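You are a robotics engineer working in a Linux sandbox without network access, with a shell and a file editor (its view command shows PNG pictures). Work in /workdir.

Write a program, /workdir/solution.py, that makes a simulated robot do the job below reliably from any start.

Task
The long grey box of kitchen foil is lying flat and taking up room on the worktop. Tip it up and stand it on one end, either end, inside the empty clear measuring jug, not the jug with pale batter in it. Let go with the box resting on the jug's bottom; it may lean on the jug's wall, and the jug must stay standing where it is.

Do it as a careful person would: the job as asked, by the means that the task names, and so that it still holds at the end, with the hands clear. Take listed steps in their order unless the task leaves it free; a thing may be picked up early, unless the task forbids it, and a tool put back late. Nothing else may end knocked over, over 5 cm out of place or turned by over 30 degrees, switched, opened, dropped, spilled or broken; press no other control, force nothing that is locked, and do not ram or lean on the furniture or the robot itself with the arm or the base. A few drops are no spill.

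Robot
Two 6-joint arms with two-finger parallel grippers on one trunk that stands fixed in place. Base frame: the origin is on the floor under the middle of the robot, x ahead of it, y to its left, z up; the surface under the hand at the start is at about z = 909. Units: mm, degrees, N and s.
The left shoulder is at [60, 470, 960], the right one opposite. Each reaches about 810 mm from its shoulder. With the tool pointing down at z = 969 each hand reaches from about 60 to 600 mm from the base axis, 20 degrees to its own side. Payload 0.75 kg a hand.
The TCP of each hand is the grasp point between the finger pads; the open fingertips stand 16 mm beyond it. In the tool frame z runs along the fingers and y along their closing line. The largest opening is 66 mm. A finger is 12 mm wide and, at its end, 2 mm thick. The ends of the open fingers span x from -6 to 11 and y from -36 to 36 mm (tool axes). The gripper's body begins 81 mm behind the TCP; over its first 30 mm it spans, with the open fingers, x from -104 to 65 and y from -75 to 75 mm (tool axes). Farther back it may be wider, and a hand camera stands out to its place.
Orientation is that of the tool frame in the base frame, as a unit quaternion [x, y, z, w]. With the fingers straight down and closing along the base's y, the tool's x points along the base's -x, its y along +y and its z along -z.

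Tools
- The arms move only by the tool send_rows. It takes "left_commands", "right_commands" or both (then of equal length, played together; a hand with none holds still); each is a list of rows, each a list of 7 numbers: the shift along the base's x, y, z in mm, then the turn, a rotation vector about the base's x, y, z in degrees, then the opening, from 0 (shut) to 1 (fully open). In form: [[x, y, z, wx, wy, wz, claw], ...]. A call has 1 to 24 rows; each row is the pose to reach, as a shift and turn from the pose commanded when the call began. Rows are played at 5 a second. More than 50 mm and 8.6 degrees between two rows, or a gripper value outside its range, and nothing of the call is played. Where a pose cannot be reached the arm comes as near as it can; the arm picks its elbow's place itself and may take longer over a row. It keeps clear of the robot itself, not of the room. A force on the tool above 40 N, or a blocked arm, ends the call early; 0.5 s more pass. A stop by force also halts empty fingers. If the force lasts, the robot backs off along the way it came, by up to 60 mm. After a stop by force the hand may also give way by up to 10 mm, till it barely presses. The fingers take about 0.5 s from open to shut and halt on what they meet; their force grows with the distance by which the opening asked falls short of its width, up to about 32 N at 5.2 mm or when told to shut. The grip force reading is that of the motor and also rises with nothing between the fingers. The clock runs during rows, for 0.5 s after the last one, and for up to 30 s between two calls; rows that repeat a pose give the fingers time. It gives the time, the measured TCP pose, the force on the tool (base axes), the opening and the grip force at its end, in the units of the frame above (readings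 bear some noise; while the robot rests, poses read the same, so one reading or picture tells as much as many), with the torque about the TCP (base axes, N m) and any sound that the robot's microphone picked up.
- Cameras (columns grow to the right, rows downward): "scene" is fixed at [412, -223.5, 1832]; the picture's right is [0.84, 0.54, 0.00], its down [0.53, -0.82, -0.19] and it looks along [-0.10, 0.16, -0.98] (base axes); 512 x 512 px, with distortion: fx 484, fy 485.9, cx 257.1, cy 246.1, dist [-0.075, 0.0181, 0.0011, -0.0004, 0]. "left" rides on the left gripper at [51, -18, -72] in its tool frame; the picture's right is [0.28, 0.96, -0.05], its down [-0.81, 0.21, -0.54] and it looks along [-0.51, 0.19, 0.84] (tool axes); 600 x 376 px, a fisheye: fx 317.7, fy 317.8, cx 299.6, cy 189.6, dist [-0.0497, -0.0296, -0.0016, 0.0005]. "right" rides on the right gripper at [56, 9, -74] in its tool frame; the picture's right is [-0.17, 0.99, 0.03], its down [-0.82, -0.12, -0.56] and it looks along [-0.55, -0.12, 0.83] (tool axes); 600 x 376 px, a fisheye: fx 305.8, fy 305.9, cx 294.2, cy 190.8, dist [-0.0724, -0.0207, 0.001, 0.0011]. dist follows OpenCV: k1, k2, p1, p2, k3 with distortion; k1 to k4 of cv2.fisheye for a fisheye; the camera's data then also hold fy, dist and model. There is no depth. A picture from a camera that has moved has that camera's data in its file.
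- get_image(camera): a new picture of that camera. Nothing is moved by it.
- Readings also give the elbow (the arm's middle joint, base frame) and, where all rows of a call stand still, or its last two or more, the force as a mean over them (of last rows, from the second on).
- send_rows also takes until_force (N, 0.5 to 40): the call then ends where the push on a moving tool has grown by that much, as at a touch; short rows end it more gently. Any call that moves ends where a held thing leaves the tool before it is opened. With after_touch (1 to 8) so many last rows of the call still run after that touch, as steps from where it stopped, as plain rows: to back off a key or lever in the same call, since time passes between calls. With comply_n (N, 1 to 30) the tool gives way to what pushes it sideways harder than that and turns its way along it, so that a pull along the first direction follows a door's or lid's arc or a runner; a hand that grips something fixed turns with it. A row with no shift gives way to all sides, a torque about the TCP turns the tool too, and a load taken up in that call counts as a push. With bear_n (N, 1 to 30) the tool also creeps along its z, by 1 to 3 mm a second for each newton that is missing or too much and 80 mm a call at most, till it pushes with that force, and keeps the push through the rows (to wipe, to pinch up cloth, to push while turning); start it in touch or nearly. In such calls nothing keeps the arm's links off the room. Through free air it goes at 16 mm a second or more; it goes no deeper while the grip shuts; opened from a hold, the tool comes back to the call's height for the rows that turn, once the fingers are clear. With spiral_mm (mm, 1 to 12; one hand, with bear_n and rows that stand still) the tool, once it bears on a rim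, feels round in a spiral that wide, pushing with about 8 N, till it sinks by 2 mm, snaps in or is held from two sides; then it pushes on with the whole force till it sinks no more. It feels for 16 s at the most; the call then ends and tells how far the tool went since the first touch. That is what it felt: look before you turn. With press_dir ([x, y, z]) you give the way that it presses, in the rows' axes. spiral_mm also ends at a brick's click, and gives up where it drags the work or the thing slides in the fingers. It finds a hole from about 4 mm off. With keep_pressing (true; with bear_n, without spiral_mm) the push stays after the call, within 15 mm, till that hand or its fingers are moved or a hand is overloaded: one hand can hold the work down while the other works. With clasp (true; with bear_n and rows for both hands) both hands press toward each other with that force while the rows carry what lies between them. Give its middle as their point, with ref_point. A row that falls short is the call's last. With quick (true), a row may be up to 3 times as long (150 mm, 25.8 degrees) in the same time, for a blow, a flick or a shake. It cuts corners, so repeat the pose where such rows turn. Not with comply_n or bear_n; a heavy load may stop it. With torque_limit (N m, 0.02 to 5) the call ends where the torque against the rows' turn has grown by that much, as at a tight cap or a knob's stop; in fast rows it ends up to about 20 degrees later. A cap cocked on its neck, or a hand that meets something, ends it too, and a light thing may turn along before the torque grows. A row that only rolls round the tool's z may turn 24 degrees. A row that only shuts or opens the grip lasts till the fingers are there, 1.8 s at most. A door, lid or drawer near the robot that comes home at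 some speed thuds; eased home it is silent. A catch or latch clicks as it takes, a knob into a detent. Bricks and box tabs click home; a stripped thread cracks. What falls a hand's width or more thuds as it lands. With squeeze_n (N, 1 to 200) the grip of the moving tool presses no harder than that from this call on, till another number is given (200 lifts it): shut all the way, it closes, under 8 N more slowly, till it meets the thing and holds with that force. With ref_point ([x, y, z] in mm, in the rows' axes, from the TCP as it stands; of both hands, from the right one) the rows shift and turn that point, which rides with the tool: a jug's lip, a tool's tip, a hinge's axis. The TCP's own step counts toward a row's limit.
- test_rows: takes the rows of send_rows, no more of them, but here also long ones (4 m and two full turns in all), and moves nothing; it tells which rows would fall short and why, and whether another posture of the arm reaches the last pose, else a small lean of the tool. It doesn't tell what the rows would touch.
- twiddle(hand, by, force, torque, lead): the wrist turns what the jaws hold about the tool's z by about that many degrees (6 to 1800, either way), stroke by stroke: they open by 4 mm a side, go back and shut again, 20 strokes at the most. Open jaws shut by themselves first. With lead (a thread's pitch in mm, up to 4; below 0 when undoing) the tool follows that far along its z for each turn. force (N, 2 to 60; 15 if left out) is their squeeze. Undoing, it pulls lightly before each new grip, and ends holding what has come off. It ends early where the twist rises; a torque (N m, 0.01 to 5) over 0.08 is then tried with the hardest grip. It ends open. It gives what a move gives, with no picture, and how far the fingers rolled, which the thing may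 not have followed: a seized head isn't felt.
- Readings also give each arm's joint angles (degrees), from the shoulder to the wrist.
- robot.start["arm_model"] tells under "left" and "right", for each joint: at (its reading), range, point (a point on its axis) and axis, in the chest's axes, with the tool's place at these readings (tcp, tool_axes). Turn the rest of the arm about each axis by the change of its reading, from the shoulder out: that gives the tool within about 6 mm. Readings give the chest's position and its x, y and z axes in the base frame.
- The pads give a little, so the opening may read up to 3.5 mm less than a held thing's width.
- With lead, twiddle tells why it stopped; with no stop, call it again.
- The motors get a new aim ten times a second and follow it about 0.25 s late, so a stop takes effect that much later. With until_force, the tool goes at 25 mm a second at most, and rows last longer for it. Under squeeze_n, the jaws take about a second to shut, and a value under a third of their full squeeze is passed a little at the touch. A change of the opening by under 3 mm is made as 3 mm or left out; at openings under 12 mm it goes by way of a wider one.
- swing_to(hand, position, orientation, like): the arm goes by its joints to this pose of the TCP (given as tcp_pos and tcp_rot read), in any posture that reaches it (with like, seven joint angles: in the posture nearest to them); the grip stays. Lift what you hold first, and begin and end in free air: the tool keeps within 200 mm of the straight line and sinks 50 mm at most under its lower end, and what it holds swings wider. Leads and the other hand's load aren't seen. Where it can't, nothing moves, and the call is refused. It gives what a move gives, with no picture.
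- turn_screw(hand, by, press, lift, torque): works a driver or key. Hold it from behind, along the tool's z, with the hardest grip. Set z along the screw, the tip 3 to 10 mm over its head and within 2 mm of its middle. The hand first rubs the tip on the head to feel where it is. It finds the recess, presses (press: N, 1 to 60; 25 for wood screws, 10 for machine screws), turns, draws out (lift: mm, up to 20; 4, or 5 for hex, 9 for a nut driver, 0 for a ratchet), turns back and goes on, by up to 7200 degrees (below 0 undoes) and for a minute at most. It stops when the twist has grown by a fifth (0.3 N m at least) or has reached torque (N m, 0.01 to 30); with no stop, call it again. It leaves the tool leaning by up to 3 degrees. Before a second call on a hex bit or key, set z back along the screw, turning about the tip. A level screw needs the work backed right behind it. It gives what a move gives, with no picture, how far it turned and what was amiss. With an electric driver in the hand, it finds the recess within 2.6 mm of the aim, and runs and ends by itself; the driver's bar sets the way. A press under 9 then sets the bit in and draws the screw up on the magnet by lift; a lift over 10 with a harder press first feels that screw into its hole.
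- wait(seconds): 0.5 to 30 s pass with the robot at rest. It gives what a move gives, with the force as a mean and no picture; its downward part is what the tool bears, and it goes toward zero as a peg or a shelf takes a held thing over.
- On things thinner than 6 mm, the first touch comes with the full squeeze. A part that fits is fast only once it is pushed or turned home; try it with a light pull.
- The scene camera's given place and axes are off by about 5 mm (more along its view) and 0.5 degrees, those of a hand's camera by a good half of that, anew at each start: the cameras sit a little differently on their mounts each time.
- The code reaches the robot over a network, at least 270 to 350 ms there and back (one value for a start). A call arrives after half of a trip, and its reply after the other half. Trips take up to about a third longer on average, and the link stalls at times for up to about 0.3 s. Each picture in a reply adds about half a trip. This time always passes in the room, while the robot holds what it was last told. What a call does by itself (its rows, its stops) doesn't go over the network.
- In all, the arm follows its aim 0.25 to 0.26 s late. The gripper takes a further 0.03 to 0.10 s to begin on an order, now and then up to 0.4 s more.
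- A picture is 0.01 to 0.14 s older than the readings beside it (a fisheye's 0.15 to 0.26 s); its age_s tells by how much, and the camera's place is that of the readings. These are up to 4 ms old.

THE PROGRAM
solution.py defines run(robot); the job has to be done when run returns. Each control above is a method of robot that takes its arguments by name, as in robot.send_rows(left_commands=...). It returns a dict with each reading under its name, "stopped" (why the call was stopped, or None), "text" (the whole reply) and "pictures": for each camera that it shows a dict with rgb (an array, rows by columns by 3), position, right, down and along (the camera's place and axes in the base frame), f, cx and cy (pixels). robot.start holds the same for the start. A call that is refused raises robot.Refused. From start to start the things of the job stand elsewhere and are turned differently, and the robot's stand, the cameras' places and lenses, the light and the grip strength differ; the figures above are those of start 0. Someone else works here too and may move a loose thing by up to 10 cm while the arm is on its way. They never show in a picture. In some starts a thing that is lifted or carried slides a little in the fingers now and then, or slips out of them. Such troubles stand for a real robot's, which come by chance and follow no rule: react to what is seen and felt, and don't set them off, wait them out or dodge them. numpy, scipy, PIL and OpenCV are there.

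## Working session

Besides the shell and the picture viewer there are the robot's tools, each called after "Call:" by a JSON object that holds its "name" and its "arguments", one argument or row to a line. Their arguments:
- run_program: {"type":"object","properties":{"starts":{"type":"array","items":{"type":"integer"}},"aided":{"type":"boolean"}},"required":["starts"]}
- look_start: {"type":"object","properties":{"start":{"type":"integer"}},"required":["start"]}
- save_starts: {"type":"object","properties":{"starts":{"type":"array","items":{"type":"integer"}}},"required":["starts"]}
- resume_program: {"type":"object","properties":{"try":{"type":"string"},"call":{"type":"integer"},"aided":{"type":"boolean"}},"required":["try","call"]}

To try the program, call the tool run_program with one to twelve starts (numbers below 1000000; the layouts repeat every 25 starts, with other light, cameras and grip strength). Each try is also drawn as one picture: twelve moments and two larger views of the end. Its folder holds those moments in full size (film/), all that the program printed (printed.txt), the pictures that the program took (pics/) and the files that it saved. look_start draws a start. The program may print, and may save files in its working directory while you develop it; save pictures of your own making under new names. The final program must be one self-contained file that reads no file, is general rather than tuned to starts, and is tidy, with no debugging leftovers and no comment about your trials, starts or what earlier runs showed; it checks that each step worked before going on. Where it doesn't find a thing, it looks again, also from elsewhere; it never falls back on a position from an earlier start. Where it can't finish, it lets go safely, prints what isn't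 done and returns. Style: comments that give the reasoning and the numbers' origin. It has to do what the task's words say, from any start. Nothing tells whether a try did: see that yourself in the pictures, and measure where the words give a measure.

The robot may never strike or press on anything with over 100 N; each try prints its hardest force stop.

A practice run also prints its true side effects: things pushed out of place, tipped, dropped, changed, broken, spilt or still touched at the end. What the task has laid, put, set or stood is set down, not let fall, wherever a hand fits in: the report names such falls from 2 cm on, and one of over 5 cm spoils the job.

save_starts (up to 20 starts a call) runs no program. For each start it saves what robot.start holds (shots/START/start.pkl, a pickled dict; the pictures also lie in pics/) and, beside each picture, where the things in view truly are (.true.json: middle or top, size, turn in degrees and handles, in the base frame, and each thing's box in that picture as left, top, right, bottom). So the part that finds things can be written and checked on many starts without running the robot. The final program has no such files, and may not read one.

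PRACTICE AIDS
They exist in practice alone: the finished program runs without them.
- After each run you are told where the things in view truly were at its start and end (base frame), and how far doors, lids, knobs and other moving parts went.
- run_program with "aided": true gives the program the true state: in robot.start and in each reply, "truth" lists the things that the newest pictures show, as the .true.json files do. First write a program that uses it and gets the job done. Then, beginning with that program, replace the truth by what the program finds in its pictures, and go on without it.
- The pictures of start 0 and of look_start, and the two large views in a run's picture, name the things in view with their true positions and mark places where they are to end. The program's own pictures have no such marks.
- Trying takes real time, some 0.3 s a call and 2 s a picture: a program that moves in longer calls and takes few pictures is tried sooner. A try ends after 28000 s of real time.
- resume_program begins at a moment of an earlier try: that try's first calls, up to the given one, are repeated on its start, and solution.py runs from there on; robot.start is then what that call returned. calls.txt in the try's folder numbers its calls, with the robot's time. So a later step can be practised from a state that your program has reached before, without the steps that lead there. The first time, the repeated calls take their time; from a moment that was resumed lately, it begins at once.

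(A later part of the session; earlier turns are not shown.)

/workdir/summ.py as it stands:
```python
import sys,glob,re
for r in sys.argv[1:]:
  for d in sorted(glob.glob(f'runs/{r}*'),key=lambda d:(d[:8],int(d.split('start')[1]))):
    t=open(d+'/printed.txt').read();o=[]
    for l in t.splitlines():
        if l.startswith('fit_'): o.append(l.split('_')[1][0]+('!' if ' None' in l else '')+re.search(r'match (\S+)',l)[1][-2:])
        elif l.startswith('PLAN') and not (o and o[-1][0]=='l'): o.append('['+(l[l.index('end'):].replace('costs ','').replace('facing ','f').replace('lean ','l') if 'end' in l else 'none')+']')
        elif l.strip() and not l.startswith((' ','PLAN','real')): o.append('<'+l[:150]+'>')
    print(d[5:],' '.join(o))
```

Call:
{"name": "run_program", "arguments": {
  "starts": [13,14,15,16,17,18,19,29,34,33,30,26],
  "aided": true
}}

```text
start 13: the program ran to its end; ended at 64 s after 37 calls; force stops 0; side effects: none; picture: runs/009_start13/film.png
truly, at the start (base frame, mm): kitchen foil box middle [437.0, -262.0, 925.0], turned 71.0 degrees; measuring jug top [438.0, 52.0, 907.0], turned 89.0 degrees; measuring jug middle [439.0, 67.0, 975.0], turned 89.0 degrees; tumbler middle [569.0, -201.0, 951.0], turned 68.0 degrees; batter jug middle [598.0, -382.0, 975.0], turned -91.0 degrees; stock cubes box middle [430.0, -507.0, 928.0], turned 101.0 degrees; dessert spoon middle [604.0, 162.0, 909.0], turned 146.0 degrees; orange half middle [640.0, -77.0, 920.0], turned 122.0 degrees; orange half middle [649.0, 46.0, 920.0], turned 123.0 degrees; rice bowl middle [551.0, 293.0, 928.0], turned 42.0 degrees
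truly, at the end (base frame, mm): kitchen foil box middle [434.0, 55.0, 1027.0], turned -62.0 degrees; stock cubes box middle [430.0, -507.0, 928.0], turned 101.0 degrees; batter jug middle [598.0, -382.0, 975.0], turned -91.0 degrees; rice bowl middle [551.0, 293.0, 928.0], turned 42.0 degrees; cereal bowl middle [658.0, 437.0, 934.0], turned 89.0 degrees; tumbler middle [569.0, -201.0, 951.0], turned 68.0 degrees; side plate middle [622.0, -653.0, 915.0], turned 89.0 degrees
truly, parts that move: waffle iron switch slides from 0 (shut) to 2 (open) mm: -0 at the start, -0 to -0 on the way, -0 at the end; waffle iron lid turns from 0 (shut) to 102 (open) degrees: -0 at the start, -0 to -0 on the way, -0 at the end; preparation unit top drawer slides from 0 (shut) to 420 (open) mm: 0 at the start, 0 to 0 on the way, 0 at the end

start 14: the program ran to its end; ended at 64 s after 36 calls; force stops 0; side effects: none; picture: runs/009_start14/film.png
truly, at the start (base frame, mm): kitchen foil box middle [431.0, -319.0, 941.0], turned 101.0 degrees; measuring jug top [469.0, -14.0, 923.0], turned 85.0 degrees; measuring jug middle [470.0, 0.0, 991.0], turned 85.0 degrees; orange half middle [551.0, -153.0, 936.0], turned 67.0 degrees; tumbler middle [584.0, -310.0, 966.0], turned 141.0 degrees; batter jug middle [600.0, -458.0, 991.0], turned -95.0 degrees; stock cubes box middle [421.0, -577.0, 944.0], turned 111.0 degrees
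truly, at the end (base frame, mm): kitchen foil box middle [472.0, -12.0, 1043.0], turned 159.0 degrees; measuring jug top [469.0, -14.0, 923.0], turned 85.0 degrees; stock cubes box middle [421.0, -577.0, 944.0], turned 111.0 degrees; batter jug middle [600.0, -458.0, 991.0], turned -95.0 degrees; tumbler middle [584.0, -310.0, 966.0], turned 141.0 degrees; side plate middle [605.0, -729.0, 931.0], turned 85.0 degrees; orange half middle [551.0, -153.0, 936.0], turned 67.0 degrees
truly, parts that move: waffle iron switch slides from 0 (shut) to 2 (open) mm: -0 at the start, -0 to -0 on the way, -0 at the end; bowl cupboard left door turns from 0 (shut) to 100 (open) degrees: 0 at the start, 0 to 0 on the way, 0 at the end; preparation unit top drawer slides from 0 (shut) to 420 (open) mm: 0 at the start, 0 to 0 on the way, 0 at the end

start 15: the program ran to its end; ended at 69 s after 37 calls; force stops 0; side effects: none; picture: runs/009_start15/film.png
truly, at the start (base frame, mm): kitchen foil box middle [509.0, -239.0, 933.0], turned 91.0 degrees; measuring jug top [488.0, 68.0, 914.0], turned 96.0 degrees; measuring jug middle [486.0, 83.0, 983.0], turned 96.0 degrees; dessert spoon middle [658.0, 147.0, 916.0], turned 97.0 degrees; tumbler middle [689.0, -184.0, 960.0], turned 84.0 degrees; orange half middle [669.0, 70.0, 928.0], turned 101.0 degrees; stock cubes box middle [560.0, -483.0, 935.0], turned 96.0 degrees; rice bowl middle [615.0, 283.0, 936.0], turned 127.0 degrees; batter jug middle [704.0, -341.0, 983.0], turned -84.0 degrees
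truly, at the end (base frame, mm): kitchen foil box middle [487.0, 70.0, 1034.0], turned 162.0 degrees; measuring jug top [488.0, 68.0, 914.0], turned 96.0 degrees; stock cubes box middle [560.0, -483.0, 935.0], turned 96.0 degrees; cereal bowl middle [654.0, 479.0, 942.0], turned 96.0 degrees; rice bowl middle [615.0, 283.0, 936.0], turned 127.0 degrees; batter jug middle [704.0, -341.0, 983.0], turned -84.0 degrees
truly, parts that move: waffle iron switch slides from 0 (shut) to 2 (open) mm: -0 at the start, -0 to -0 on the way, -0 at the end; bowl cupboard left door turns from 0 (shut) to 100 (open) degrees: 0 at the start, 0 to 0 on the way, 0 at the end; preparation unit top drawer slides from 0 (shut) to 420 (open) mm: 0 at the start, 0 to 0 on the way, 0 at the end

start 16: the program ran to its end; ended at 62 s after 36 calls; force stops 0; side effects: none; picture: runs/009_start16/film.png
truly, at the start (base frame, mm): kitchen foil box middle [512.0, -321.0, 928.0], turned 102.0 degrees; measuring jug top [543.0, -13.0, 910.0], turned 83.0 degrees; measuring jug middle [545.0, 1.0, 978.0], turned 83.0 degrees; stock cubes box middle [471.0, -547.0, 931.0], turned 67.0 degrees; orange half middle [685.0, -186.0, 923.0], turned 104.0 degrees; tumbler middle [703.0, -298.0, 954.0], turned 35.0 degrees; batter jug middle [662.0, -460.0, 978.0], turned -97.0 degrees
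truly, at the end (base frame, mm): kitchen foil box middle [543.0, -16.0, 1030.0], turned 23.0 degrees; measuring jug top [543.0, -13.0, 910.0], turned 83.0 degrees; stock cubes box middle [471.0, -547.0, 931.0], turned 67.0 degrees; batter jug middle [662.0, -460.0, 978.0], turned -97.0 degrees
truly, parts that move: waffle iron switch slides from 0 (shut) to 2 (open) mm: -0 at the start, -0 to -0 on the way, -0 at the end; bowl cupboard left door turns from 0 (shut) to 100 (open) degrees: 0 at the start, 0 to 0 on the way, 0 at the end; preparation unit top drawer slides from 0 (shut) to 420 (open) mm: 0 at the start, 0 to 0 on the way, 0 at the end

start 17: the program ran to its end; ended at 73 s after 46 calls; force stops 0; side effects: none; picture: runs/009_start17/film.png
truly, at the start (base frame, mm): kitchen foil box middle [459.0, -311.0, 935.0], turned 73.0 degrees; measuring jug top [504.0, -8.0, 916.0], turned 83.0 degrees; measuring jug middle [506.0, 7.0, 985.0], turned 83.0 degrees; stock cubes box middle [427.0, -551.0, 937.0], turned 92.0 degrees; dessert spoon middle [639.0, 72.0, 918.0], turned 59.0 degrees; batter jug middle [623.0, -455.0, 985.0], turned -97.0 degrees; orange half middle [637.0, -36.0, 930.0], turned 84.0 degrees; orange half middle [618.0, -181.0, 930.0], turned 126.0 degrees; tumbler middle [684.0, -303.0, 959.0], turned 93.0 degrees
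truly, at the end (base frame, mm): kitchen foil box middle [514.0, -23.0, 1037.0], turned 112.0 degrees; measuring jug top [506.0, -4.0, 916.0], turned 80.0 degrees; stock cubes box middle [427.0, -551.0, 937.0], turned 92.0 degrees; batter jug middle [623.0, -455.0, 985.0], turned -97.0 degrees; tumbler middle [684.0, -303.0, 959.0], turned 93.0 degrees
truly, parts that move: waffle iron switch slides from 0 (shut) to 2 (open) mm: -0 at the start, -0 to -0 on the way, -0 at the end; waffle iron lid turns from 0 (shut) to 102 (open) degrees: -0 at the start, -0 to -0 on the way, -0 at the end; preparation unit top drawer slides from 0 (shut) to 420 (open) mm: 0 at the start, 0 to 0 on the way, 0 at the end

start 18: the program ran to its end; ended at 78 s after 47 calls; force stops 0; side effects: none; picture: runs/009_start18/film.png
truly, at the start (base frame, mm): kitchen foil box middle [518.0, -224.0, 934.0], turned 85.0 degrees; measuring jug top [542.0, 87.0, 915.0], turned 86.0 degrees; empty drink can middle [232.0, -822.0, 968.0], turned 126.0 degrees; empty drink can middle [143.0, -815.0, 968.0], turned 86.0 degrees; measuring jug middle [543.0, 102.0, 984.0], turned 86.0 degrees; bread bin lid middle [236.0, -1041.0, 1020.0], turned to -0.0 degrees (shut 0.0, open 78.0); strawberry middle [629.0, -822.0, 933.0], turned 57.0 degrees; stock cubes box middle [501.0, -452.0, 936.0], turned 122.0 degrees; bread bin middle [231.0, -1103.0, 998.0], turned 176.0 degrees; orange half middle [622.0, -36.0, 929.0], turned 119.0 degrees; strawberry middle [654.0, -856.0, 933.0], turned 174.0 degrees; saucer middle [653.0, -834.0, 923.0], turned 86.0 degrees; strawberry middle [671.0, -822.0, 933.0], turned -66.0 degrees; orange half middle [666.0, 61.0, 929.0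], turned 63.0 degrees; slice of bread middle [523.0, -1075.0, 918.0]
truly, at the end (base frame, mm): kitchen foil box middle [539.0, 80.0, 1036.0], turned -127.0 degrees; measuring jug top [542.0, 87.0, 915.0], turned 86.0 degrees; stock cubes box middle [501.0, -452.0, 936.0], turned 122.0 degrees; batter jug middle [679.0, -354.0, 984.0], turned -94.0 degrees; empty drink can middle [232.0, -822.0, 968.0], turned 126.0 degrees; empty drink can middle [143.0, -815.0, 968.0], turned 86.0 degrees
truly, parts that move: bread bin lid turns from 0 (shut) to 78 (open) degrees: -0 at the start, -0 to -0 on the way, -0 at the end; waffle iron lid turns from 0 (shut) to 102 (open) degrees: -0 at the start, -0 to -0 on the way, -0 at the end; waffle iron switch slides from 0 (shut) to 2 (open) mm: -0 at the start, -0 to -0 on the way, -0 at the end; bowl cupboard left door turns from 0 (shut) to 100 (open) degrees: 0 at the start, 0 to 0 on the way, 0 at the end; preparation unit top drawer slides from 0 (shut) to 420 (open) mm: 0 at the start, 0 to 0 on the way, 0 at the end

start 19: the program ran to its end; ended at 316 s after 162 calls; force stops 0; side effects: none; picture: runs/009_start19/film.png
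truly, at the start (base frame, mm): kitchen foil box middle [524.0, -296.0, 926.0], turned 87.0 degrees; measuring jug top [535.0, 14.0, 907.0], turned 87.0 degrees; stock cubes box middle [507.0, -549.0, 928.0], turned 57.0 degrees; batter jug middle [680.0, -426.0, 976.0], turned -93.0 degrees; tumbler middle [710.0, -262.0, 953.0], turned 36.0 degrees; orange half middle [658.0, -141.0, 921.0], turned 51.0 degrees; measuring jug middle [536.0, 28.0, 976.0], turned 87.0 degrees; rice bowl middle [669.0, 213.0, 929.0], turned 115.0 degrees; cereal bowl middle [768.0, 390.0, 935.0], turned 87.0 degrees
truly, at the end (base frame, mm): kitchen foil box middle [531.0, 11.0, 1028.0], turned -23.0 degrees; measuring jug top [535.0, 10.0, 907.0], turned 89.0 degrees; stock cubes box middle [507.0, -549.0, 928.0], turned 57.0 degrees; batter jug middle [680.0, -426.0, 976.0], turned -93.0 degrees
truly, parts that move: waffle iron switch slides from 0 (shut) to 2 (open) mm: -0 at the start, -0 to -0 on the way, -0 at the end; bowl cupboard left door turns from 0 (shut) to 100 (open) degrees: 0 at the start, 0 to 0 on the way, 0 at the end; preparation unit top drawer slides from 0 (shut) to 420 (open) mm: 0 at the start, 0 to 0 on the way, 0 at the end

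start 29: the program ran to its end; ended at 120 s after 68 calls; force stops 0; side effects: none; picture: runs/009_start29/film.png
truly, at the start (base frame, mm): kitchen foil box middle [460.0, -142.0, 936.0], turned 95.0 degrees; measuring jug top [444.0, 149.0, 918.0], turned 95.0 degrees; measuring jug middle [443.0, 164.0, 986.0], turned 95.0 degrees; orange half middle [563.0, 120.0, 931.0], turned 89.0 degrees; dessert spoon middle [602.0, 229.0, 920.0], turned 81.0 degrees; stock cubes box middle [489.0, -392.0, 939.0], turned 99.0 degrees; orange half middle [643.0, 61.0, 931.0], turned 97.0 degrees; tumbler middle [651.0, -57.0, 967.0], turned 50.0 degrees; rice bowl middle [549.0, 378.0, 939.0], turned 50.0 degrees; batter jug middle [654.0, -263.0, 986.0], turned -85.0 degrees
truly, at the end (base frame, mm): kitchen foil box middle [443.0, 150.0, 1038.0], turned 36.0 degrees; measuring jug top [444.0, 149.0, 918.0], turned 95.0 degrees; stock cubes box middle [489.0, -392.0, 939.0], turned 99.0 degrees; rice bowl middle [549.0, 378.0, 939.0], turned 50.0 degrees; cereal bowl middle [617.0, 557.0, 946.0], turned 95.0 degrees; empty drink can middle [293.0, -799.0, 975.0], turned 135.0 degrees; measuring jug middle [443.0, 164.0, 986.0], turned 95.0 degrees; empty drink can middle [203.0, -808.0, 975.0], turned 95.0 degrees; dessert spoon middle [602.0, 229.0, 920.0], turned 81.0 degrees; batter jug middle [654.0, -263.0, 986.0], turned -85.0 degrees; preparation unit top drawer middle [472.0, 382.0, 766.0], slid to 0.0 (shut 0.0, open 420.0)
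truly, parts that move: preparation unit top drawer slides from 0 (shut) to 420 (open) mm: 0 at the start, 0 to 0 on the way, 0 at the end; waffle iron switch slides from 0 (shut) to 2 (open) mm: -0 at the start, -0 to -0 on the way, -0 at the end; waffle iron lid turns from 0 (shut) to 102 (open) degrees: -0 at the start, -0 to -0 on the way, -0 at the end

start 34: the program ran to its end; ended at 65 s after 37 calls; force stops 0; side effects: none; picture: runs/009_start34/film.png
truly, at the start (base frame, mm): kitchen foil box middle [493.0, -155.0, 931.0], turned 74.0 degrees; measuring jug top [481.0, 133.0, 912.0], turned 92.0 degrees; empty drink can middle [275.0, -805.0, 962.0], turned 132.0 degrees; empty drink can middle [185.0, -809.0, 962.0], turned 92.0 degrees; measuring jug middle [480.0, 148.0, 981.0], turned 92.0 degrees; bread bin lid middle [303.0, -1022.0, 1017.0], turned to -0.0 degrees (shut 0.0, open 78.0); strawberry middle [670.0, -760.0, 929.0], turned 63.0 degrees; stock cubes box middle [491.0, -407.0, 933.0], turned 103.0 degrees; strawberry middle [698.0, -792.0, 929.0], turned -179.0 degrees; bread bin middle [306.0, -1084.0, 995.0], turned -178.0 degrees; saucer middle [694.0, -770.0, 920.0], turned 92.0 degrees; strawberry middle [711.0, -756.0, 929.0], turned -59.0 degrees; slice of bread middle [593.0, -1024.0, 915.0]; dessert spoon middle [649.0, 259.0, 914.0], turned 69.0 degrees; orange half middle [670.0, 135.0, 926.0], turned 127.0 degrees
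truly, at the end (base frame, mm): kitchen foil box middle [478.0, 135.0, 1032.0], turned 37.0 degrees; measuring jug top [481.0, 133.0, 912.0], turned 92.0 degrees; stock cubes box middle [491.0, -407.0, 933.0], turned 103.0 degrees; empty drink can middle [275.0, -805.0, 962.0], turned 132.0 degrees; measuring jug middle [480.0, 148.0, 981.0], turned 92.0 degrees; empty drink can middle [185.0, -809.0, 962.0], turned 92.0 degrees; batter jug middle [667.0, -290.0, 981.0], turned -88.0 degrees; cereal bowl middle [676.0, 530.0, 940.0], turned 92.0 degrees; rice bowl middle [672.0, 370.0, 933.0], turned 127.0 degrees; dessert spoon middle [649.0, 259.0, 914.0], turned 69.0 degrees
truly, parts that move: bread bin lid turns from 0 (shut) to 78 (open) degrees: -0 at the start, -0 to -0 on the way, -0 at the end; waffle iron switch slides from 0 (shut) to 2 (open) mm: -0 at the start, -0 to -0 on the way, -0 at the end; preparation unit top drawer slides from 0 (shut) to 420 (open) mm: 0 at the start, 0 to 0 on the way, 0 at the end

start 33: the program ran to its end; ended at 75 s after 42 calls; force stops 0; side effects: none; picture: runs/009_start33/film.png
truly, at the start (base frame, mm): kitchen foil box middle [483.0, -174.0, 926.0], turned 106.0 degrees; measuring jug top [453.0, 131.0, 907.0], turned 94.0 degrees; measuring jug middle [452.0, 146.0, 976.0], turned 94.0 degrees; tumbler middle [588.0, -122.0, 952.0], turned 130.0 degrees; dessert spoon middle [592.0, 231.0, 909.0], turned 69.0 degrees; orange half middle [632.0, 131.0, 921.0], turned 63.0 degrees; orange half middle [659.0, 46.0, 921.0], turned 66.0 degrees; stock cubes box middle [492.0, -422.0, 928.0], turned 94.0 degrees; rice bowl middle [583.0, 347.0, 929.0], turned 122.0 degrees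; batter jug middle [651.0, -287.0, 976.0], turned -86.0 degrees
truly, at the end (base frame, mm): kitchen foil box middle [450.0, 137.0, 1027.0], turned -12.0 degrees; stock cubes box middle [492.0, -422.0, 928.0], turned 94.0 degrees; rice bowl middle [583.0, 347.0, 929.0], turned 122.0 degrees; cereal bowl middle [637.0, 534.0, 935.0], turned 94.0 degrees; empty drink can middle [274.0, -812.0, 965.0], turned 134.0 degrees; measuring jug middle [452.0, 146.0, 976.0], turned 94.0 degrees; batter jug middle [651.0, -287.0, 976.0], turned -86.0 degrees; dessert spoon middle [592.0, 231.0, 909.0], turned 69.0 degrees; empty drink can middle [185.0, -818.0, 965.0], turned 94.0 degrees
truly, parts that move: waffle iron switch slides from 0 (shut) to 2 (open) mm: -0 at the start, -0 to -0 on the way, -0 at the end; bowl cupboard left door turns from 0 (shut) to 100 (open) degrees: 0 at the start, 0 to 0 on the way, 0 at the end; preparation unit top drawer slides from 0 (shut) to 420 (open) mm: 0 at the start, 0 to 0 on the way, 0 at the end

start 30: the program ran to its end; ended at 66 s after 36 calls; force stops 0; side effects: none; picture: runs/009_start30/film.png
truly, at the start (base frame, mm): kitchen foil box middle [501.0, -170.0, 933.0], turned 69.0 degrees; measuring jug top [512.0, 115.0, 915.0], turned 89.0 degrees; empty drink can middle [248.0, -809.0, 968.0], turned 129.0 degrees; empty drink can middle [158.0, -806.0, 968.0], turned 89.0 degrees; measuring jug middle [512.0, 130.0, 983.0], turned 89.0 degrees; bread bin lid middle [262.0, -1027.0, 1018.0], turned to -0.0 degrees (shut 0.0, open 78.0); strawberry middle [644.0, -788.0, 932.0], turned 60.0 degrees; stock cubes box middle [508.0, -436.0, 936.0], turned 116.0 degrees; strawberry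 middle [670.0, -822.0, 932.0], turned 177.0 degrees; saucer middle [668.0, -799.0, 923.0], turned 89.0 degrees; bread bin middle [261.0, -1089.0, 997.0], turned 179.0 degrees; strawberry middle [686.0, -786.0, 932.0], turned -63.0 degrees; orange half middle [636.0, 106.0, 928.0], turned 124.0 degrees; slice of bread middle [551.0, -1047.0, 917.0]; dessert spoon middle [680.0, 182.0, 917.0], turned 72.0 degrees; side plate middle [694.0, -590.0, 923.0], turned 89.0 degrees
truly, at the end (base frame, mm): kitchen foil box middle [507.0, 125.0, 1035.0], turned -154.0 degrees; measuring jug top [512.0, 115.0, 915.0], turned 89.0 degrees; stock cubes box middle [508.0, -436.0, 936.0], turned 116.0 degrees; rice bowl middle [632.0, 367.0, 936.0], turned 102.0 degrees; empty drink can middle [248.0, -809.0, 968.0], turned 129.0 degrees; batter jug middle [670.0, -319.0, 983.0], turned -91.0 degrees; empty drink can middle [158.0, -806.0, 968.0], turned 89.0 degrees; measuring jug middle [512.0, 130.0, 983.0], turned 89.0 degrees
truly, parts that move: bread bin lid turns from 0 (shut) to 78 (open) degrees: -0 at the start, -0 to -0 on the way, -0 at the end; waffle iron switch slides from 0 (shut) to 2 (open) mm: -0 at the start, -0 to -0 on the way, -0 at the end; preparation unit top drawer slides from 0 (shut) to 420 (open) mm: 0 at the start, 0 to 0 on the way, 0 at the end

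start 26: the program ran to its end; ended at 62 s after 36 calls; force stops 0; side effects: none; picture: runs/009_start26/film.png
truly, at the start (base frame, mm): kitchen foil box middle [491.0, -300.0, 937.0], turned 85.0 degrees; measuring jug top [492.0, -9.0, 918.0], turned 89.0 degrees; measuring jug middle [492.0, 5.0, 987.0], turned 89.0 degrees; tumbler middle [588.0, -248.0, 967.0], turned 70.0 degrees; stock cubes box middle [477.0, -548.0, 939.0], turned 117.0 degrees; batter jug middle [653.0, -443.0, 987.0], turned -91.0 degrees; orange half middle [671.0, -146.0, 932.0], turned 85.0 degrees; dessert spoon middle [659.0, 96.0, 920.0], turned 77.0 degrees; orange half middle [663.0, -39.0, 932.0], turned 87.0 degrees
truly, at the end (base frame, mm): kitchen foil box middle [486.0, -11.0, 1038.0], turned -163.0 degrees; measuring jug top [492.0, -9.0, 918.0], turned 89.0 degrees; stock cubes box middle [477.0, -548.0, 939.0], turned 117.0 degrees; batter jug middle [653.0, -443.0, 987.0], turned -91.0 degrees; tumbler middle [588.0, -248.0, 967.0], turned 70.0 degrees
truly, parts that move: waffle iron switch slides from 0 (shut) to 2 (open) mm: -0 at the start, -0 to -0 on the way, -0 at the end; waffle iron lid turns from 0 (shut) to 102 (open) degrees: -0 at the start, -0 to -0 on the way, -0 at the end; preparation unit top drawer slides from 0 (shut) to 420 (open) mm: 0 at the start, 0 to 0 on the way, 0 at the end
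```

```bash
cd /workdir && python summ.py 009 && wc -l parts/*.py && cat build.sh
```

```text
009_start13 [end -108 s 80 tilt 0 0.0 0.0 0.7 f25 l0] l86 l94 h65 j50 h93 u57 u57 u50 u45 u55
009_start14 [end 100 s 80 tilt 10 0.0 0.0 0.3 f68 l0] l92 l86 h68 j57 h88 u65 u64 u62 u48 u56
009_start15 [end 92 s 80 tilt 0 0.1 0.0 0.9 f72 l6] l95 l94 h90 j59 h90 u69 u63 u60 u44 u54
009_start16 [end 104 s 80 tilt 0 0.0 0.0 0.9 f62 l0] l95 l94 h91 j54 h95 u69 u63 u54 u44 u56
009_start17 [end -108 s 80 tilt 0 0.0 0.0 0.5 f18 l0] l91 l95 h92 j58 h94 u52 u53 u48 u33 <ODD ['time: 54.6', "right hand out of reach, approached as far as the arm can: row 1 (row 1: the arm can't take that pose from this posture; short by > <TROUBLE the right arm was stopped (right hand out of reach, approached as far as the arm can)> <TROUBLE not found> <TROUBLE not found> <TROUBLE not found> <TROUBLE not found>
009_start18 [end -96 s 80 tilt 0 0.0 0.0 2.0 f29 l12] l95 l64 <TROUBLE the box is no longer where it was> [end 84 s 70 tilt -8 2.8 5.0 4.3 f69 l12] l94 l95 h95 j60 h94 u58 u61 u66 u42 u44
009_start19 [end 88 s 80 tilt 0 0.0 0.0 1.0 f65 l6] l94 l93 h89 j58 h90 u64 u61 <TROUBLE rim> [end 88 s 80 tilt 0 0.0 0.0 0.8 f65 l6] l95 l93 h89 j58 h92 u60 u61 <TROUBLE rim> [end 88 s 80 tilt 0 0.0 0.0 0.8 f65 l6] l95 l93 h89 j58 h92 u58 u57 <TROUBLE rim> [end 88 s 80 tilt 0 0.0 0.0 0.8 f65 l6] l95 l94 h88 j58 h93 u60 u61 <TROUBLE rim> [end 84 s 80 tilt 0 0.0 0.0 0.8 f65 l6] l95 l94 h86 j57 h90 u65 u59 u57 u49 u57
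009_start26 [end -96 s 80 tilt 0 0.0 0.1 0.4 f20 l0] l95 l95 h91 j46 h93 u56 u59 u60 u41 u51
009_start29 [end -84 s 80 tilt 0 0.0 0.0 1.6 f39 l12] l96 l94 h92 j61 h96 u67 u58 <TROUBLE rim> [end -84 s 80 tilt 0 0.0 0.0 1.6 f39 l12] l95 l95 h93 j62 h96 u64 u64 u68 u50 u61
009_start30 [end -111 s 80 tilt 0 0.0 0.0 2.2 f32 l18] l96 l93 h92 j59 h93 u46 u50 u50 u38 u49
009_start33 [end 108 s 80 tilt 10 0.6 0.1 1.2 f77 l12] <TROUBLE the right arm does not reach> [end 108 s 80 tilt 10 0.6 0.1 1.2 f77 l12] l93 l95 h89 j63 h92 u67 u59 u53 u47 u59
009_start34 [end -104 s 80 tilt 0 0.0 0.0 2.2 f36 l18] l96 l93 h89 j53 h93 u51 u53 u57 u37 u48
  162 parts/p1_base.py
  232 parts/p2_scene.py
  220 parts/p3_fit.py
  166 parts/p4_arm.py
  209 parts/p5_plan.py
  180 parts/p6_job.py
 1169 total
#!/bin/sh
# build.sh [dev [extra files]]
cd /workdir; cat parts/p*.py > solution.py
if [ "$1" = dev ]; then shift; cat devwrap.py "$@" >> solution.py; fi
python -c "import solution" && wc -l solution.py
```

```bash
cd /workdir && cat parts/p1_base.py parts/p2_scene.py
```

```text
"""Stand the kitchen foil box on one end inside the empty measuring jug.

One hand takes the box near an end, tips it up over its other end and lowers it
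into the jug.  The scene camera maps the worktop, the working hand's camera
guides the grasp and watches the hold, and the idle hand's camera measures the
box's lower end against the jug's mouth: a tool that is read 2 to 6 degrees
wrong would otherwise use up the 25 mm of play there.

Units are mm, degrees and N.  Places are in the base frame unless said otherwise.
"""
from collections import namedtuple
from functools import cached_property
from itertools import product

import cv2
import numpy as np
from scipy import ndimage
from scipy.spatial.transform import Rotation

UP = np.array([0.0, 0.0, 1.0])

# Nominal sizes of the things.  The fits let them vary by some percent.
BOX_LENGTH, BOX_WIDTH = 240.0, 45.0
Cone = namedtuple("Cone", "foot rim height")     # two radii and the height
JUG = Cone(49.0, 60.0, 145.0)
TUMBLER = Cone(26.0, 34.0, 98.0)
BATTER = Cone(47.0, 49.5, 40.0)
JUG_FLOOR = 4.0                                  # thickness of the jug's bottom
SPOUT, HANDLE = 72.0, 100.0                      # how far they stand out from its axis
WORKTOP_GUESS = 910.0                            # the robot's stand varies by 10 mm about it

# The part of the room that the arms reach over: (x from, x to, y from, y to).
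AREA = (150.0, 900.0, -750.0, 600.0)


class Trouble(Exception):
    """A step did not work; the text says which."""


# ---------------------------------------------------------------- geometry

def unit(v):
    return v / np.linalg.norm(v, axis=-1, keepdims=True)


def turn(rotvec):
    """Rotation matrix (or a stack of them) of a rotation vector in degrees."""
    return Rotation.from_rotvec(rotvec, degrees=True).as_matrix()


def turn_of(matrix):
    return Rotation.from_matrix(matrix).as_rotvec(degrees=True)


def heading(degrees):
    a = np.radians(degrees)
    return np.stack([np.cos(a), np.sin(a), np.zeros_like(a)], axis=-1)


def bearing(v):
    return np.degrees(np.arctan2(v[..., 1], v[..., 0]))


def pose(place=(0, 0, 0), axes=np.eye(3)):
    """4 x 4 matrix of a frame; stacks of places or axes give a stack."""
    place = np.asarray(place, float)
    T = np.zeros(np.broadcast_shapes(place.shape[:-1], axes.shape[:-2]) + (4, 4))
    T[..., :3, :3], T[..., :3, 3], T[..., 3, 3] = axes, place, 1
    return T


def about(point, rotvec):
    """The motion that turns by a rotation vector about a point."""
    return pose(point, turn(rotvec)) @ pose(-np.asarray(point, float))


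def carry(T, points):
    """Points (n, 3) of a frame, or of each of a stack of frames, in its parent."""
    return points @ np.swapaxes(T[..., :3, :3], -1, -2) + T[..., None, :3, 3]


def apart(A, B):
    """Distance and angle between two poses."""
    return (np.linalg.norm(A[:3, 3] - B[:3, 3]),
            np.linalg.norm(turn_of(A[:3, :3] @ B[:3, :3].T)))


def straight(A, B, mm, degrees):
    """Poses from A (left out) to B, no more than the given steps apart."""
    far, angle = apart(A, B)
    count = max(1, int(np.ceil(max(far / mm, angle / degrees))))
    share = np.arange(1, count + 1)[:, None] / count
    return pose(A[:3, 3] + share * (B[:3, 3] - A[:3, 3]),
                turn(share * turn_of(B[:3, :3] @ A[:3, :3].T)) @ A[:3, :3])


def lattice(*ticks):
    return np.array(list(product(*ticks)), float)


# ---------------------------------------------------------------- cameras

class View:
    """One picture with the model of its camera."""

    def __init__(self, shot):
        self.rgb = np.asarray(shot["rgb"], np.float32)
        axes = np.column_stack([shot["right"], shot["down"], shot["along"]])
        self.pose = pose(shot["position"], Rotation.from_matrix(axes).as_matrix())
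        self.focal = np.array([shot["f"], shot.get("fy", shot["f"])])
        self.centre = np.array([shot["cx"], shot["cy"]])
        self.dist = np.asarray(shot.get("dist", np.zeros(5)), float)
        self.fisheye = shot.get("model") == "fisheye"
        # In logarithms, exposure and colour cast are mere offsets.  The 12 grey
        # levels that are added keep the grain of dark parts from blowing up.
        self.log = np.log(self.rgb + 12)
        self.light = self.log.mean(axis=2)
        self.blue = self.log[..., 2] - self.log[..., 0]
        self.green = self.log[..., 1] - (self.log[..., 0] + self.log[..., 2]) / 2

    @property
    def eye(self):
        return self.pose[:3, 3]

    def project(self, points):
        """Pixels of points; those outside the lens's field land far off the picture."""
        local = (points - self.eye) @ self.pose[:3, :3]
        x, y, z = local[..., 0], local[..., 1], local[..., 2]
        if self.fisheye:
            k1, k2, k3, k4 = self.dist[:4]
            radius = np.hypot(x, y) + 1e-9
            angle = np.arctan2(radius, z)
            s = angle * angle
            gain = angle * (1 + s * (k1 + s * (k2 + s * (k3 + s * k4)))) / radius
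            u, v, seen = x * gain, y * gain, angle < 1.0     # the image circle ends there
        else:
            k1, k2, p1, p2, k3 = self.dist
            x, y = x / np.maximum(z, 1), y / np.maximum(z, 1)
            s = x * x + y * y
            gain = 1 + s * (k1 + s * (k2 + s * k3))
            u = x * gain + 2 * p1 * x * y + p2 * (s + 2 * x * x)
            v = y * gain + 2 * p2 * x * y + p1 * (s + 2 * y * y)
            seen = s < 2                                     # the polynomial folds back beyond
        return np.where(seen[..., None], np.stack([u, v], -1) * self.focal + self.centre, -1e4)

    def shows(self, pixels):
        rows, columns = self.rgb.shape[:2]
        return np.all((pixels >= 2) & (pixels <= (columns - 3, rows - 3)), axis=-1)


def sample(image, pixels):
    """An image's values at a two-dimensional array of pixels."""
    return cv2.remap(image, pixels.astype(np.float32), None, cv2.INTER_LINEAR,
                     borderMode=cv2.BORDER_REPLICATE)


def level_grid(z, step, area=AREA):
    """Points of a level plane, indexed by x, then y."""
    x, y = np.meshgrid(np.arange(area[0], area[1], step), np.arange(area[2], area[3], step),
                       indexing="ij")
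    return np.stack([x, y, np.full_like(x, z)], axis=-1)


def slopes(light, blue, blur):
    """Slopes of brightness and of hue along an image's two indices, as (.., 2) each."""
    def along(order):
        # Hue is grainier than brightness, so it is smoothed more.
        return np.dstack([ndimage.gaussian_filter(light, blur, order=order),
                          ndimage.gaussian_filter(blue, blur + 0.5, order=order)])
    return along((1, 0)), along((0, 1))


def edge_field(first, second, floor):
    """Direction of the edges as cosine and sine of twice their normal's angle.

    Edges well above the floor all count as one, so a faint clear jug weighs as
    much as the bold things near it.
    """
    a, b, c = (first * first).sum(2), (second * second).sum(2), (first * second).sum(2)
    return (np.dstack([a - b, 2 * c]) / (a + b + floor ** 2)[..., None]).astype(np.float32)


def grain(first, second, where):
    """Twice the usual slope, which is that of grain; never less than a grey level gives."""
    return max(2 * np.sqrt(np.median((first ** 2 + second ** 2).sum(2)[where])), 0.005)


def box_corners(margin=0.0):
    return lattice(*[(-1, 1)] * 3) * (np.array([BOX_LENGTH, BOX_WIDTH, BOX_WIDTH]) / 2 + margin)


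def silhouette(view, points):
    """Mask of the picture's part that a convex body with these points covers."""
    pixels = view.project(points)
    pixels = np.round(pixels[pixels[:, 0] > -1e3]).astype(np.int32)
    mask = np.zeros(view.light.shape, np.uint8)
    if len(pixels):
        cv2.fillConvexPoly(mask, cv2.convexHull(pixels), 1)
    return mask > 0


# ---------------------------------------------------------------- reading the worktop

Vessel = namedtuple("Vessel", "foot cone match emptiness")


class Survey:
    """What a picture from above shows of the worktop at height z."""

    def __init__(self, view, z, area=AREA, front=None):
        self.view, self.z, self.area = view, z, area
        light, blue, green = (cv2.GaussianBlur(c, (0, 0), 1.2)
                              for c in (view.light, view.blue, view.green))
        glare = cv2.GaussianBlur(view.rgb[..., :2].max(axis=2), (0, 0), 1.2) > 246

        # Wood is the yellowest large thing in view: its colour is taken from
        # the yellower half of what is neither dark nor burnt out.
        pixels = view.project(level_grid(z, 8, area))
        colours = sample(np.dstack([light, blue, green, glare]), pixels)[view.shows(pixels)]
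        if len(colours) < 100:
            raise Trouble("the picture does not show that part of the worktop")
        colours = colours[colours[:, 0] > np.percentile(colours[:, 0], 85) - 0.6]
        if (colours[:, 3] == 0).sum() > 100:
            colours = colours[colours[:, 3] == 0]
        wood = np.median(colours[colours[:, 1] <= np.median(colours[:, 1])], axis=0)
        self.light, self.blue, self.green = light - wood[0], blue - wood[1], green - wood[2]

        # Neutral grey is 0.35 bluer than this wood, clear plastic on it up to 0.2;
        # shadows darken it by up to 0.6, the robot is darker still.
        self.dark = self.light < -0.8
        tinted = (self.blue < -0.35) | (np.abs(self.green) > 0.1)
        self.wood = (glare | (self.blue < 0.24)) & ~tinted & ~self.dark
        self.bare = self.wood & (glare | (self.blue < 0.17))
        self.grey = (np.clip((self.blue - 0.12) / 0.18, 0, 1)
                     * (~glare & ~self.dark & (np.abs(self.green) < 0.15))).astype(np.float32)
        self.front = front or self.front_edge()

    def flat(self, image, height, step):
        """An image as it maps onto a level plane; also the plane's points and which are seen."""
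        points = level_grid(self.z + height, step, self.area)
        pixels = self.view.project(points)
        return sample(image.astype(np.float32), pixels), points, self.view.shows(pixels)

    def front_edge(self):
        """The worktop's edge toward the robot, as (inward normal, distance from the origin).

        It is the line with the most wood just beyond it and the least just before it.
        """
        wood, points, seen = self.flat(self.bare * np.clip(1 + 2 * self.light, 0, 1), 0, 5.0)
        best = (-1, None)
        for normal in heading(np.arange(-20, 20.1, 1.0)):
            band = np.clip(points[seen] @ normal / 5, 0, 199).astype(int)
            share = np.bincount(band, wood[seen], 200) / (np.bincount(band, minlength=200) + 5)
            for k in range(40, 100):
                rise = share[k:k + 6].mean() - share[k - 6:k].mean()
                best = max(best, (rise, (normal, 5.0 * k)), key=lambda pair: pair[0])
        return best[1]

    def inset(self, points):
        """How far points lie inside the worktop's front edge."""
        return points @ self.front[0] - self.front[1]

    def lying_box(self):
        """Pose of the best grey bar of the box's size, and its contrast (0 to 1).

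        The box's frame has its origin in the middle and x along the length.
        """
        step = 4.0
        grey, points, seen = self.flat(self.grey, BOX_WIDTH, step)
        grey *= seen
        on_top = self.inset(points) > 0
        x, y = np.meshgrid(*[np.arange(-38, 39) * step] * 2, indexing="ij")
        best = (-1, None, None)
        for yaw in np.arange(0, 180, 4.0):
            c, s, _ = heading(yaw)
            outside = np.maximum(np.abs(x * c + y * s) - BOX_LENGTH / 2,
                                 np.abs(y * c - x * s) - BOX_WIDTH / 2)
            face, border = np.clip(0.5 - outside / step, 0, 1), (outside > 2) & (outside < 28)
            kernel = (face / face.sum() - border / border.sum()).astype(np.float32)
            match = cv2.filter2D(grey, -1, kernel, borderType=cv2.BORDER_CONSTANT) * on_top
            if match.max() > best[0]:
                best = (match.max(), points[np.unravel_index(match.argmax(), match.shape)], yaw)
        contrast, top, yaw = best
        return pose(top - UP * BOX_WIDTH / 2, turn(UP * yaw)), contrast

    def ring_match(self, radius, height, step):
        """For each place: how well the edges follow a level circle about it (at most 1)."""
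        image, _, seen = self.flat(np.dstack([self.view.light, self.view.blue]), height, step)
        first, second = slopes(image[..., 0], image[..., 1], 0.8)
        clear = self.flat(ndimage.binary_erosion(self.wood, iterations=3, border_value=1), height, step)[0]
        field = edge_field(first, second, grain(first, second, seen & (clear > 0.5)))
        field *= (seen * clear)[..., None]       # the outlines of opaque things don't count
        half = int(radius / step) + 4
        x, y = np.meshgrid(*[np.arange(-half, half + 1) * step] * 2, indexing="ij")
        ring = np.exp(-0.5 * ((np.hypot(x, y) - radius) / 1.5) ** 2)
        ring /= ring.sum()
        angle = 2 * np.arctan2(y, x)

        def summed(values, kernel):
            return cv2.filter2D(values.astype(np.float32), -1, kernel, borderType=cv2.BORDER_CONSTANT)
        match = (summed(field[..., 0], ring * np.cos(angle))
                 + summed(field[..., 1], ring * np.sin(angle)))
        # A ring cut by the picture's edge is judged by its visible part, with some doubt.
        return match / np.sqrt(np.maximum(summed(seen, ring), 0.4))

    @cached_property
    def vessels(self):
        """The clear vessels: rim and foot circles on one axis, with wood showing through."""
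        step = 2.0
        wood, points, seen = self.flat(self.wood, 30, step)
        through = (ndimage.uniform_filter(wood * seen, 22)
                   / np.maximum(ndimage.uniform_filter(seen * 1.0, 22), 0.05))
        possible = (through > 0.7) & (self.inset(points) > 0)
        rim, foot = self.ring_match(JUG.rim - 1, JUG.height, step), self.ring_match(JUG.foot - 0.5, 0, step)
        batter = self.ring_match(BATTER.rim, BATTER.height, step)
        rings = np.array([[rim, np.maximum(foot, batter)],
                          [self.ring_match(TUMBLER.rim, TUMBLER.height, step),
                           self.ring_match(TUMBLER.foot, 5, step)]])
        # One good circle alone may be a plate or a bowl, so the weaker one counts more.
        matches = (0.7 * rings.min(axis=1) + 0.3 * rings.max(axis=1)) * possible
        matches[1] -= 0.04                       # small circles match more often by chance
        found = []
        while matches.max() > 0.2 and len(found) < 5:
            kind, i, j = np.unravel_index(matches.argmax(), matches.shape)
            cone, place = (JUG, TUMBLER)[kind], np.array([*points[i, j, :2], self.z])
            emptiness = foot[i, j] - batter[i, j] + 4 * self.floor_tint(place)
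            found.append(Vessel(place, cone, matches[kind, i, j], emptiness))
            gap = np.linalg.norm(points[..., :2] - place[:2], axis=-1) - cone.rim
            matches[0][gap < JUG.foot], matches[1][gap < TUMBLER.rim + 20] = 0, 0
        return found

    def empty_jug(self):
        """Foot of the empty jug, or None.  The batter jug has a third circle and a yellower inside."""
        jugs = [(v.match + v.emptiness + self.wall_match(v.foot), v.foot) for v in self.vessels
                if v.cone is JUG and v.match > 0.35 and v.emptiness > 0.2]
        merit, foot = max(jugs, key=lambda pair: pair[0], default=(0, None))
        return foot if merit > 1.0 else None

    def wall_match(self, foot):
        """Correlation with an empty jug's look: dimmed wherever the view passes its wall."""
        circle = heading(np.arange(0, 360, 10.0))
        floor, mouth = foot + circle * JUG.foot, foot + circle * JUG.rim + UP * JUG.height
        whole = silhouette(self.view, np.concatenate([floor, mouth]))
        wall = whole & ~(silhouette(self.view, floor) & silhouette(self.view, mouth))
        near = ndimage.binary_dilation(whole, iterations=4) & self.wood
        if (wall & near).sum() < 50:
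            return 0.0
        return -np.corrcoef(self.light[near], wall[near])[0, 1]

    def floor_tint(self, foot):
        """Hue of a vessel's inside against the wood round it: clear +0.05, batter -0.04."""
        def hue(radii):
            rings = heading(np.arange(0, 360, 10.0)) * np.array(radii)[:, None, None]
            pixels = self.view.project(foot + UP * 20 + rings)
            values = sample(self.blue / 2 - self.green, pixels)[self.view.shows(pixels)]
            return np.median(values) if len(values) else 0.0
        return hue([10, 20, 30]) - hue([85, 95, 105])

    def heights(self, step, box=None):
        """How high things may stand at each place of the grid, the foil box left out.

        One picture tells no heights, so they go by kind: vessels have their own,
        small things (fruit, spoon, stock cubes) get 55 mm, larger ones 130 mm,
        and what lies outside the picture is taken to be as high as a jug.
        """
        things = ~self.wood
        if box is not None:
            # The box's shadow and its glossy sides are left out with it.
            things &= ~silhouette(self.view, carry(box, box_corners(margin=9)))
        things, points, seen = self.flat(things, 25, step)
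        worktop = self.inset(points) > 20
        things = (things > 0.5) & seen & worktop
        labels, _ = ndimage.label(ndimage.binary_opening(things))
        across = step * np.sqrt(np.bincount(labels.ravel()))
        heights = np.where(across < 95, 55.0, 130.0)[labels] * (labels > 0)
        heights[~seen & worktop] = JUG.height
        for foot, cone, *_ in self.vessels:
            inside = np.linalg.norm(points[..., :2] - foot[:2], axis=-1) < cone.rim + 2
            handle = self.handle(foot) if cone is JUG else None
            if handle is not None:
                x, y, _ = np.moveaxis(carry(np.linalg.inv(handle), points), -1, 0)
                inside |= (x > -SPOUT) & (x < HANDLE) & (np.abs(y) < 11)
            heights[inside] = np.maximum(heights[inside], cone.height + 6)
        return heights

    def handle(self, foot):
        """A jug's frame with x toward its handle, or None.  The handle is a strap 20 mm wide."""
        straps = [np.array([(JUG.rim + 5, y, 130), (HANDLE - 3, y, 130), (HANDLE - 10, y, 40)])
                  for y in (-10, 10)]
        points = np.array([np.linspace(strap[k], strap[k + 1], 16) for strap in straps for k in (0, 1)])
        outline = np.stack([points[:, :-1], points[:, 1:]]).reshape(2, -1, 3)
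        frames = pose(foot, turn(np.arange(0, 360, 2.0)[:, None] * UP))
        matches = Edges(self.view).match(outline, frames, blur=0.7)
        return frames[matches.argmax()] if matches.max() > 0.22 else None
```

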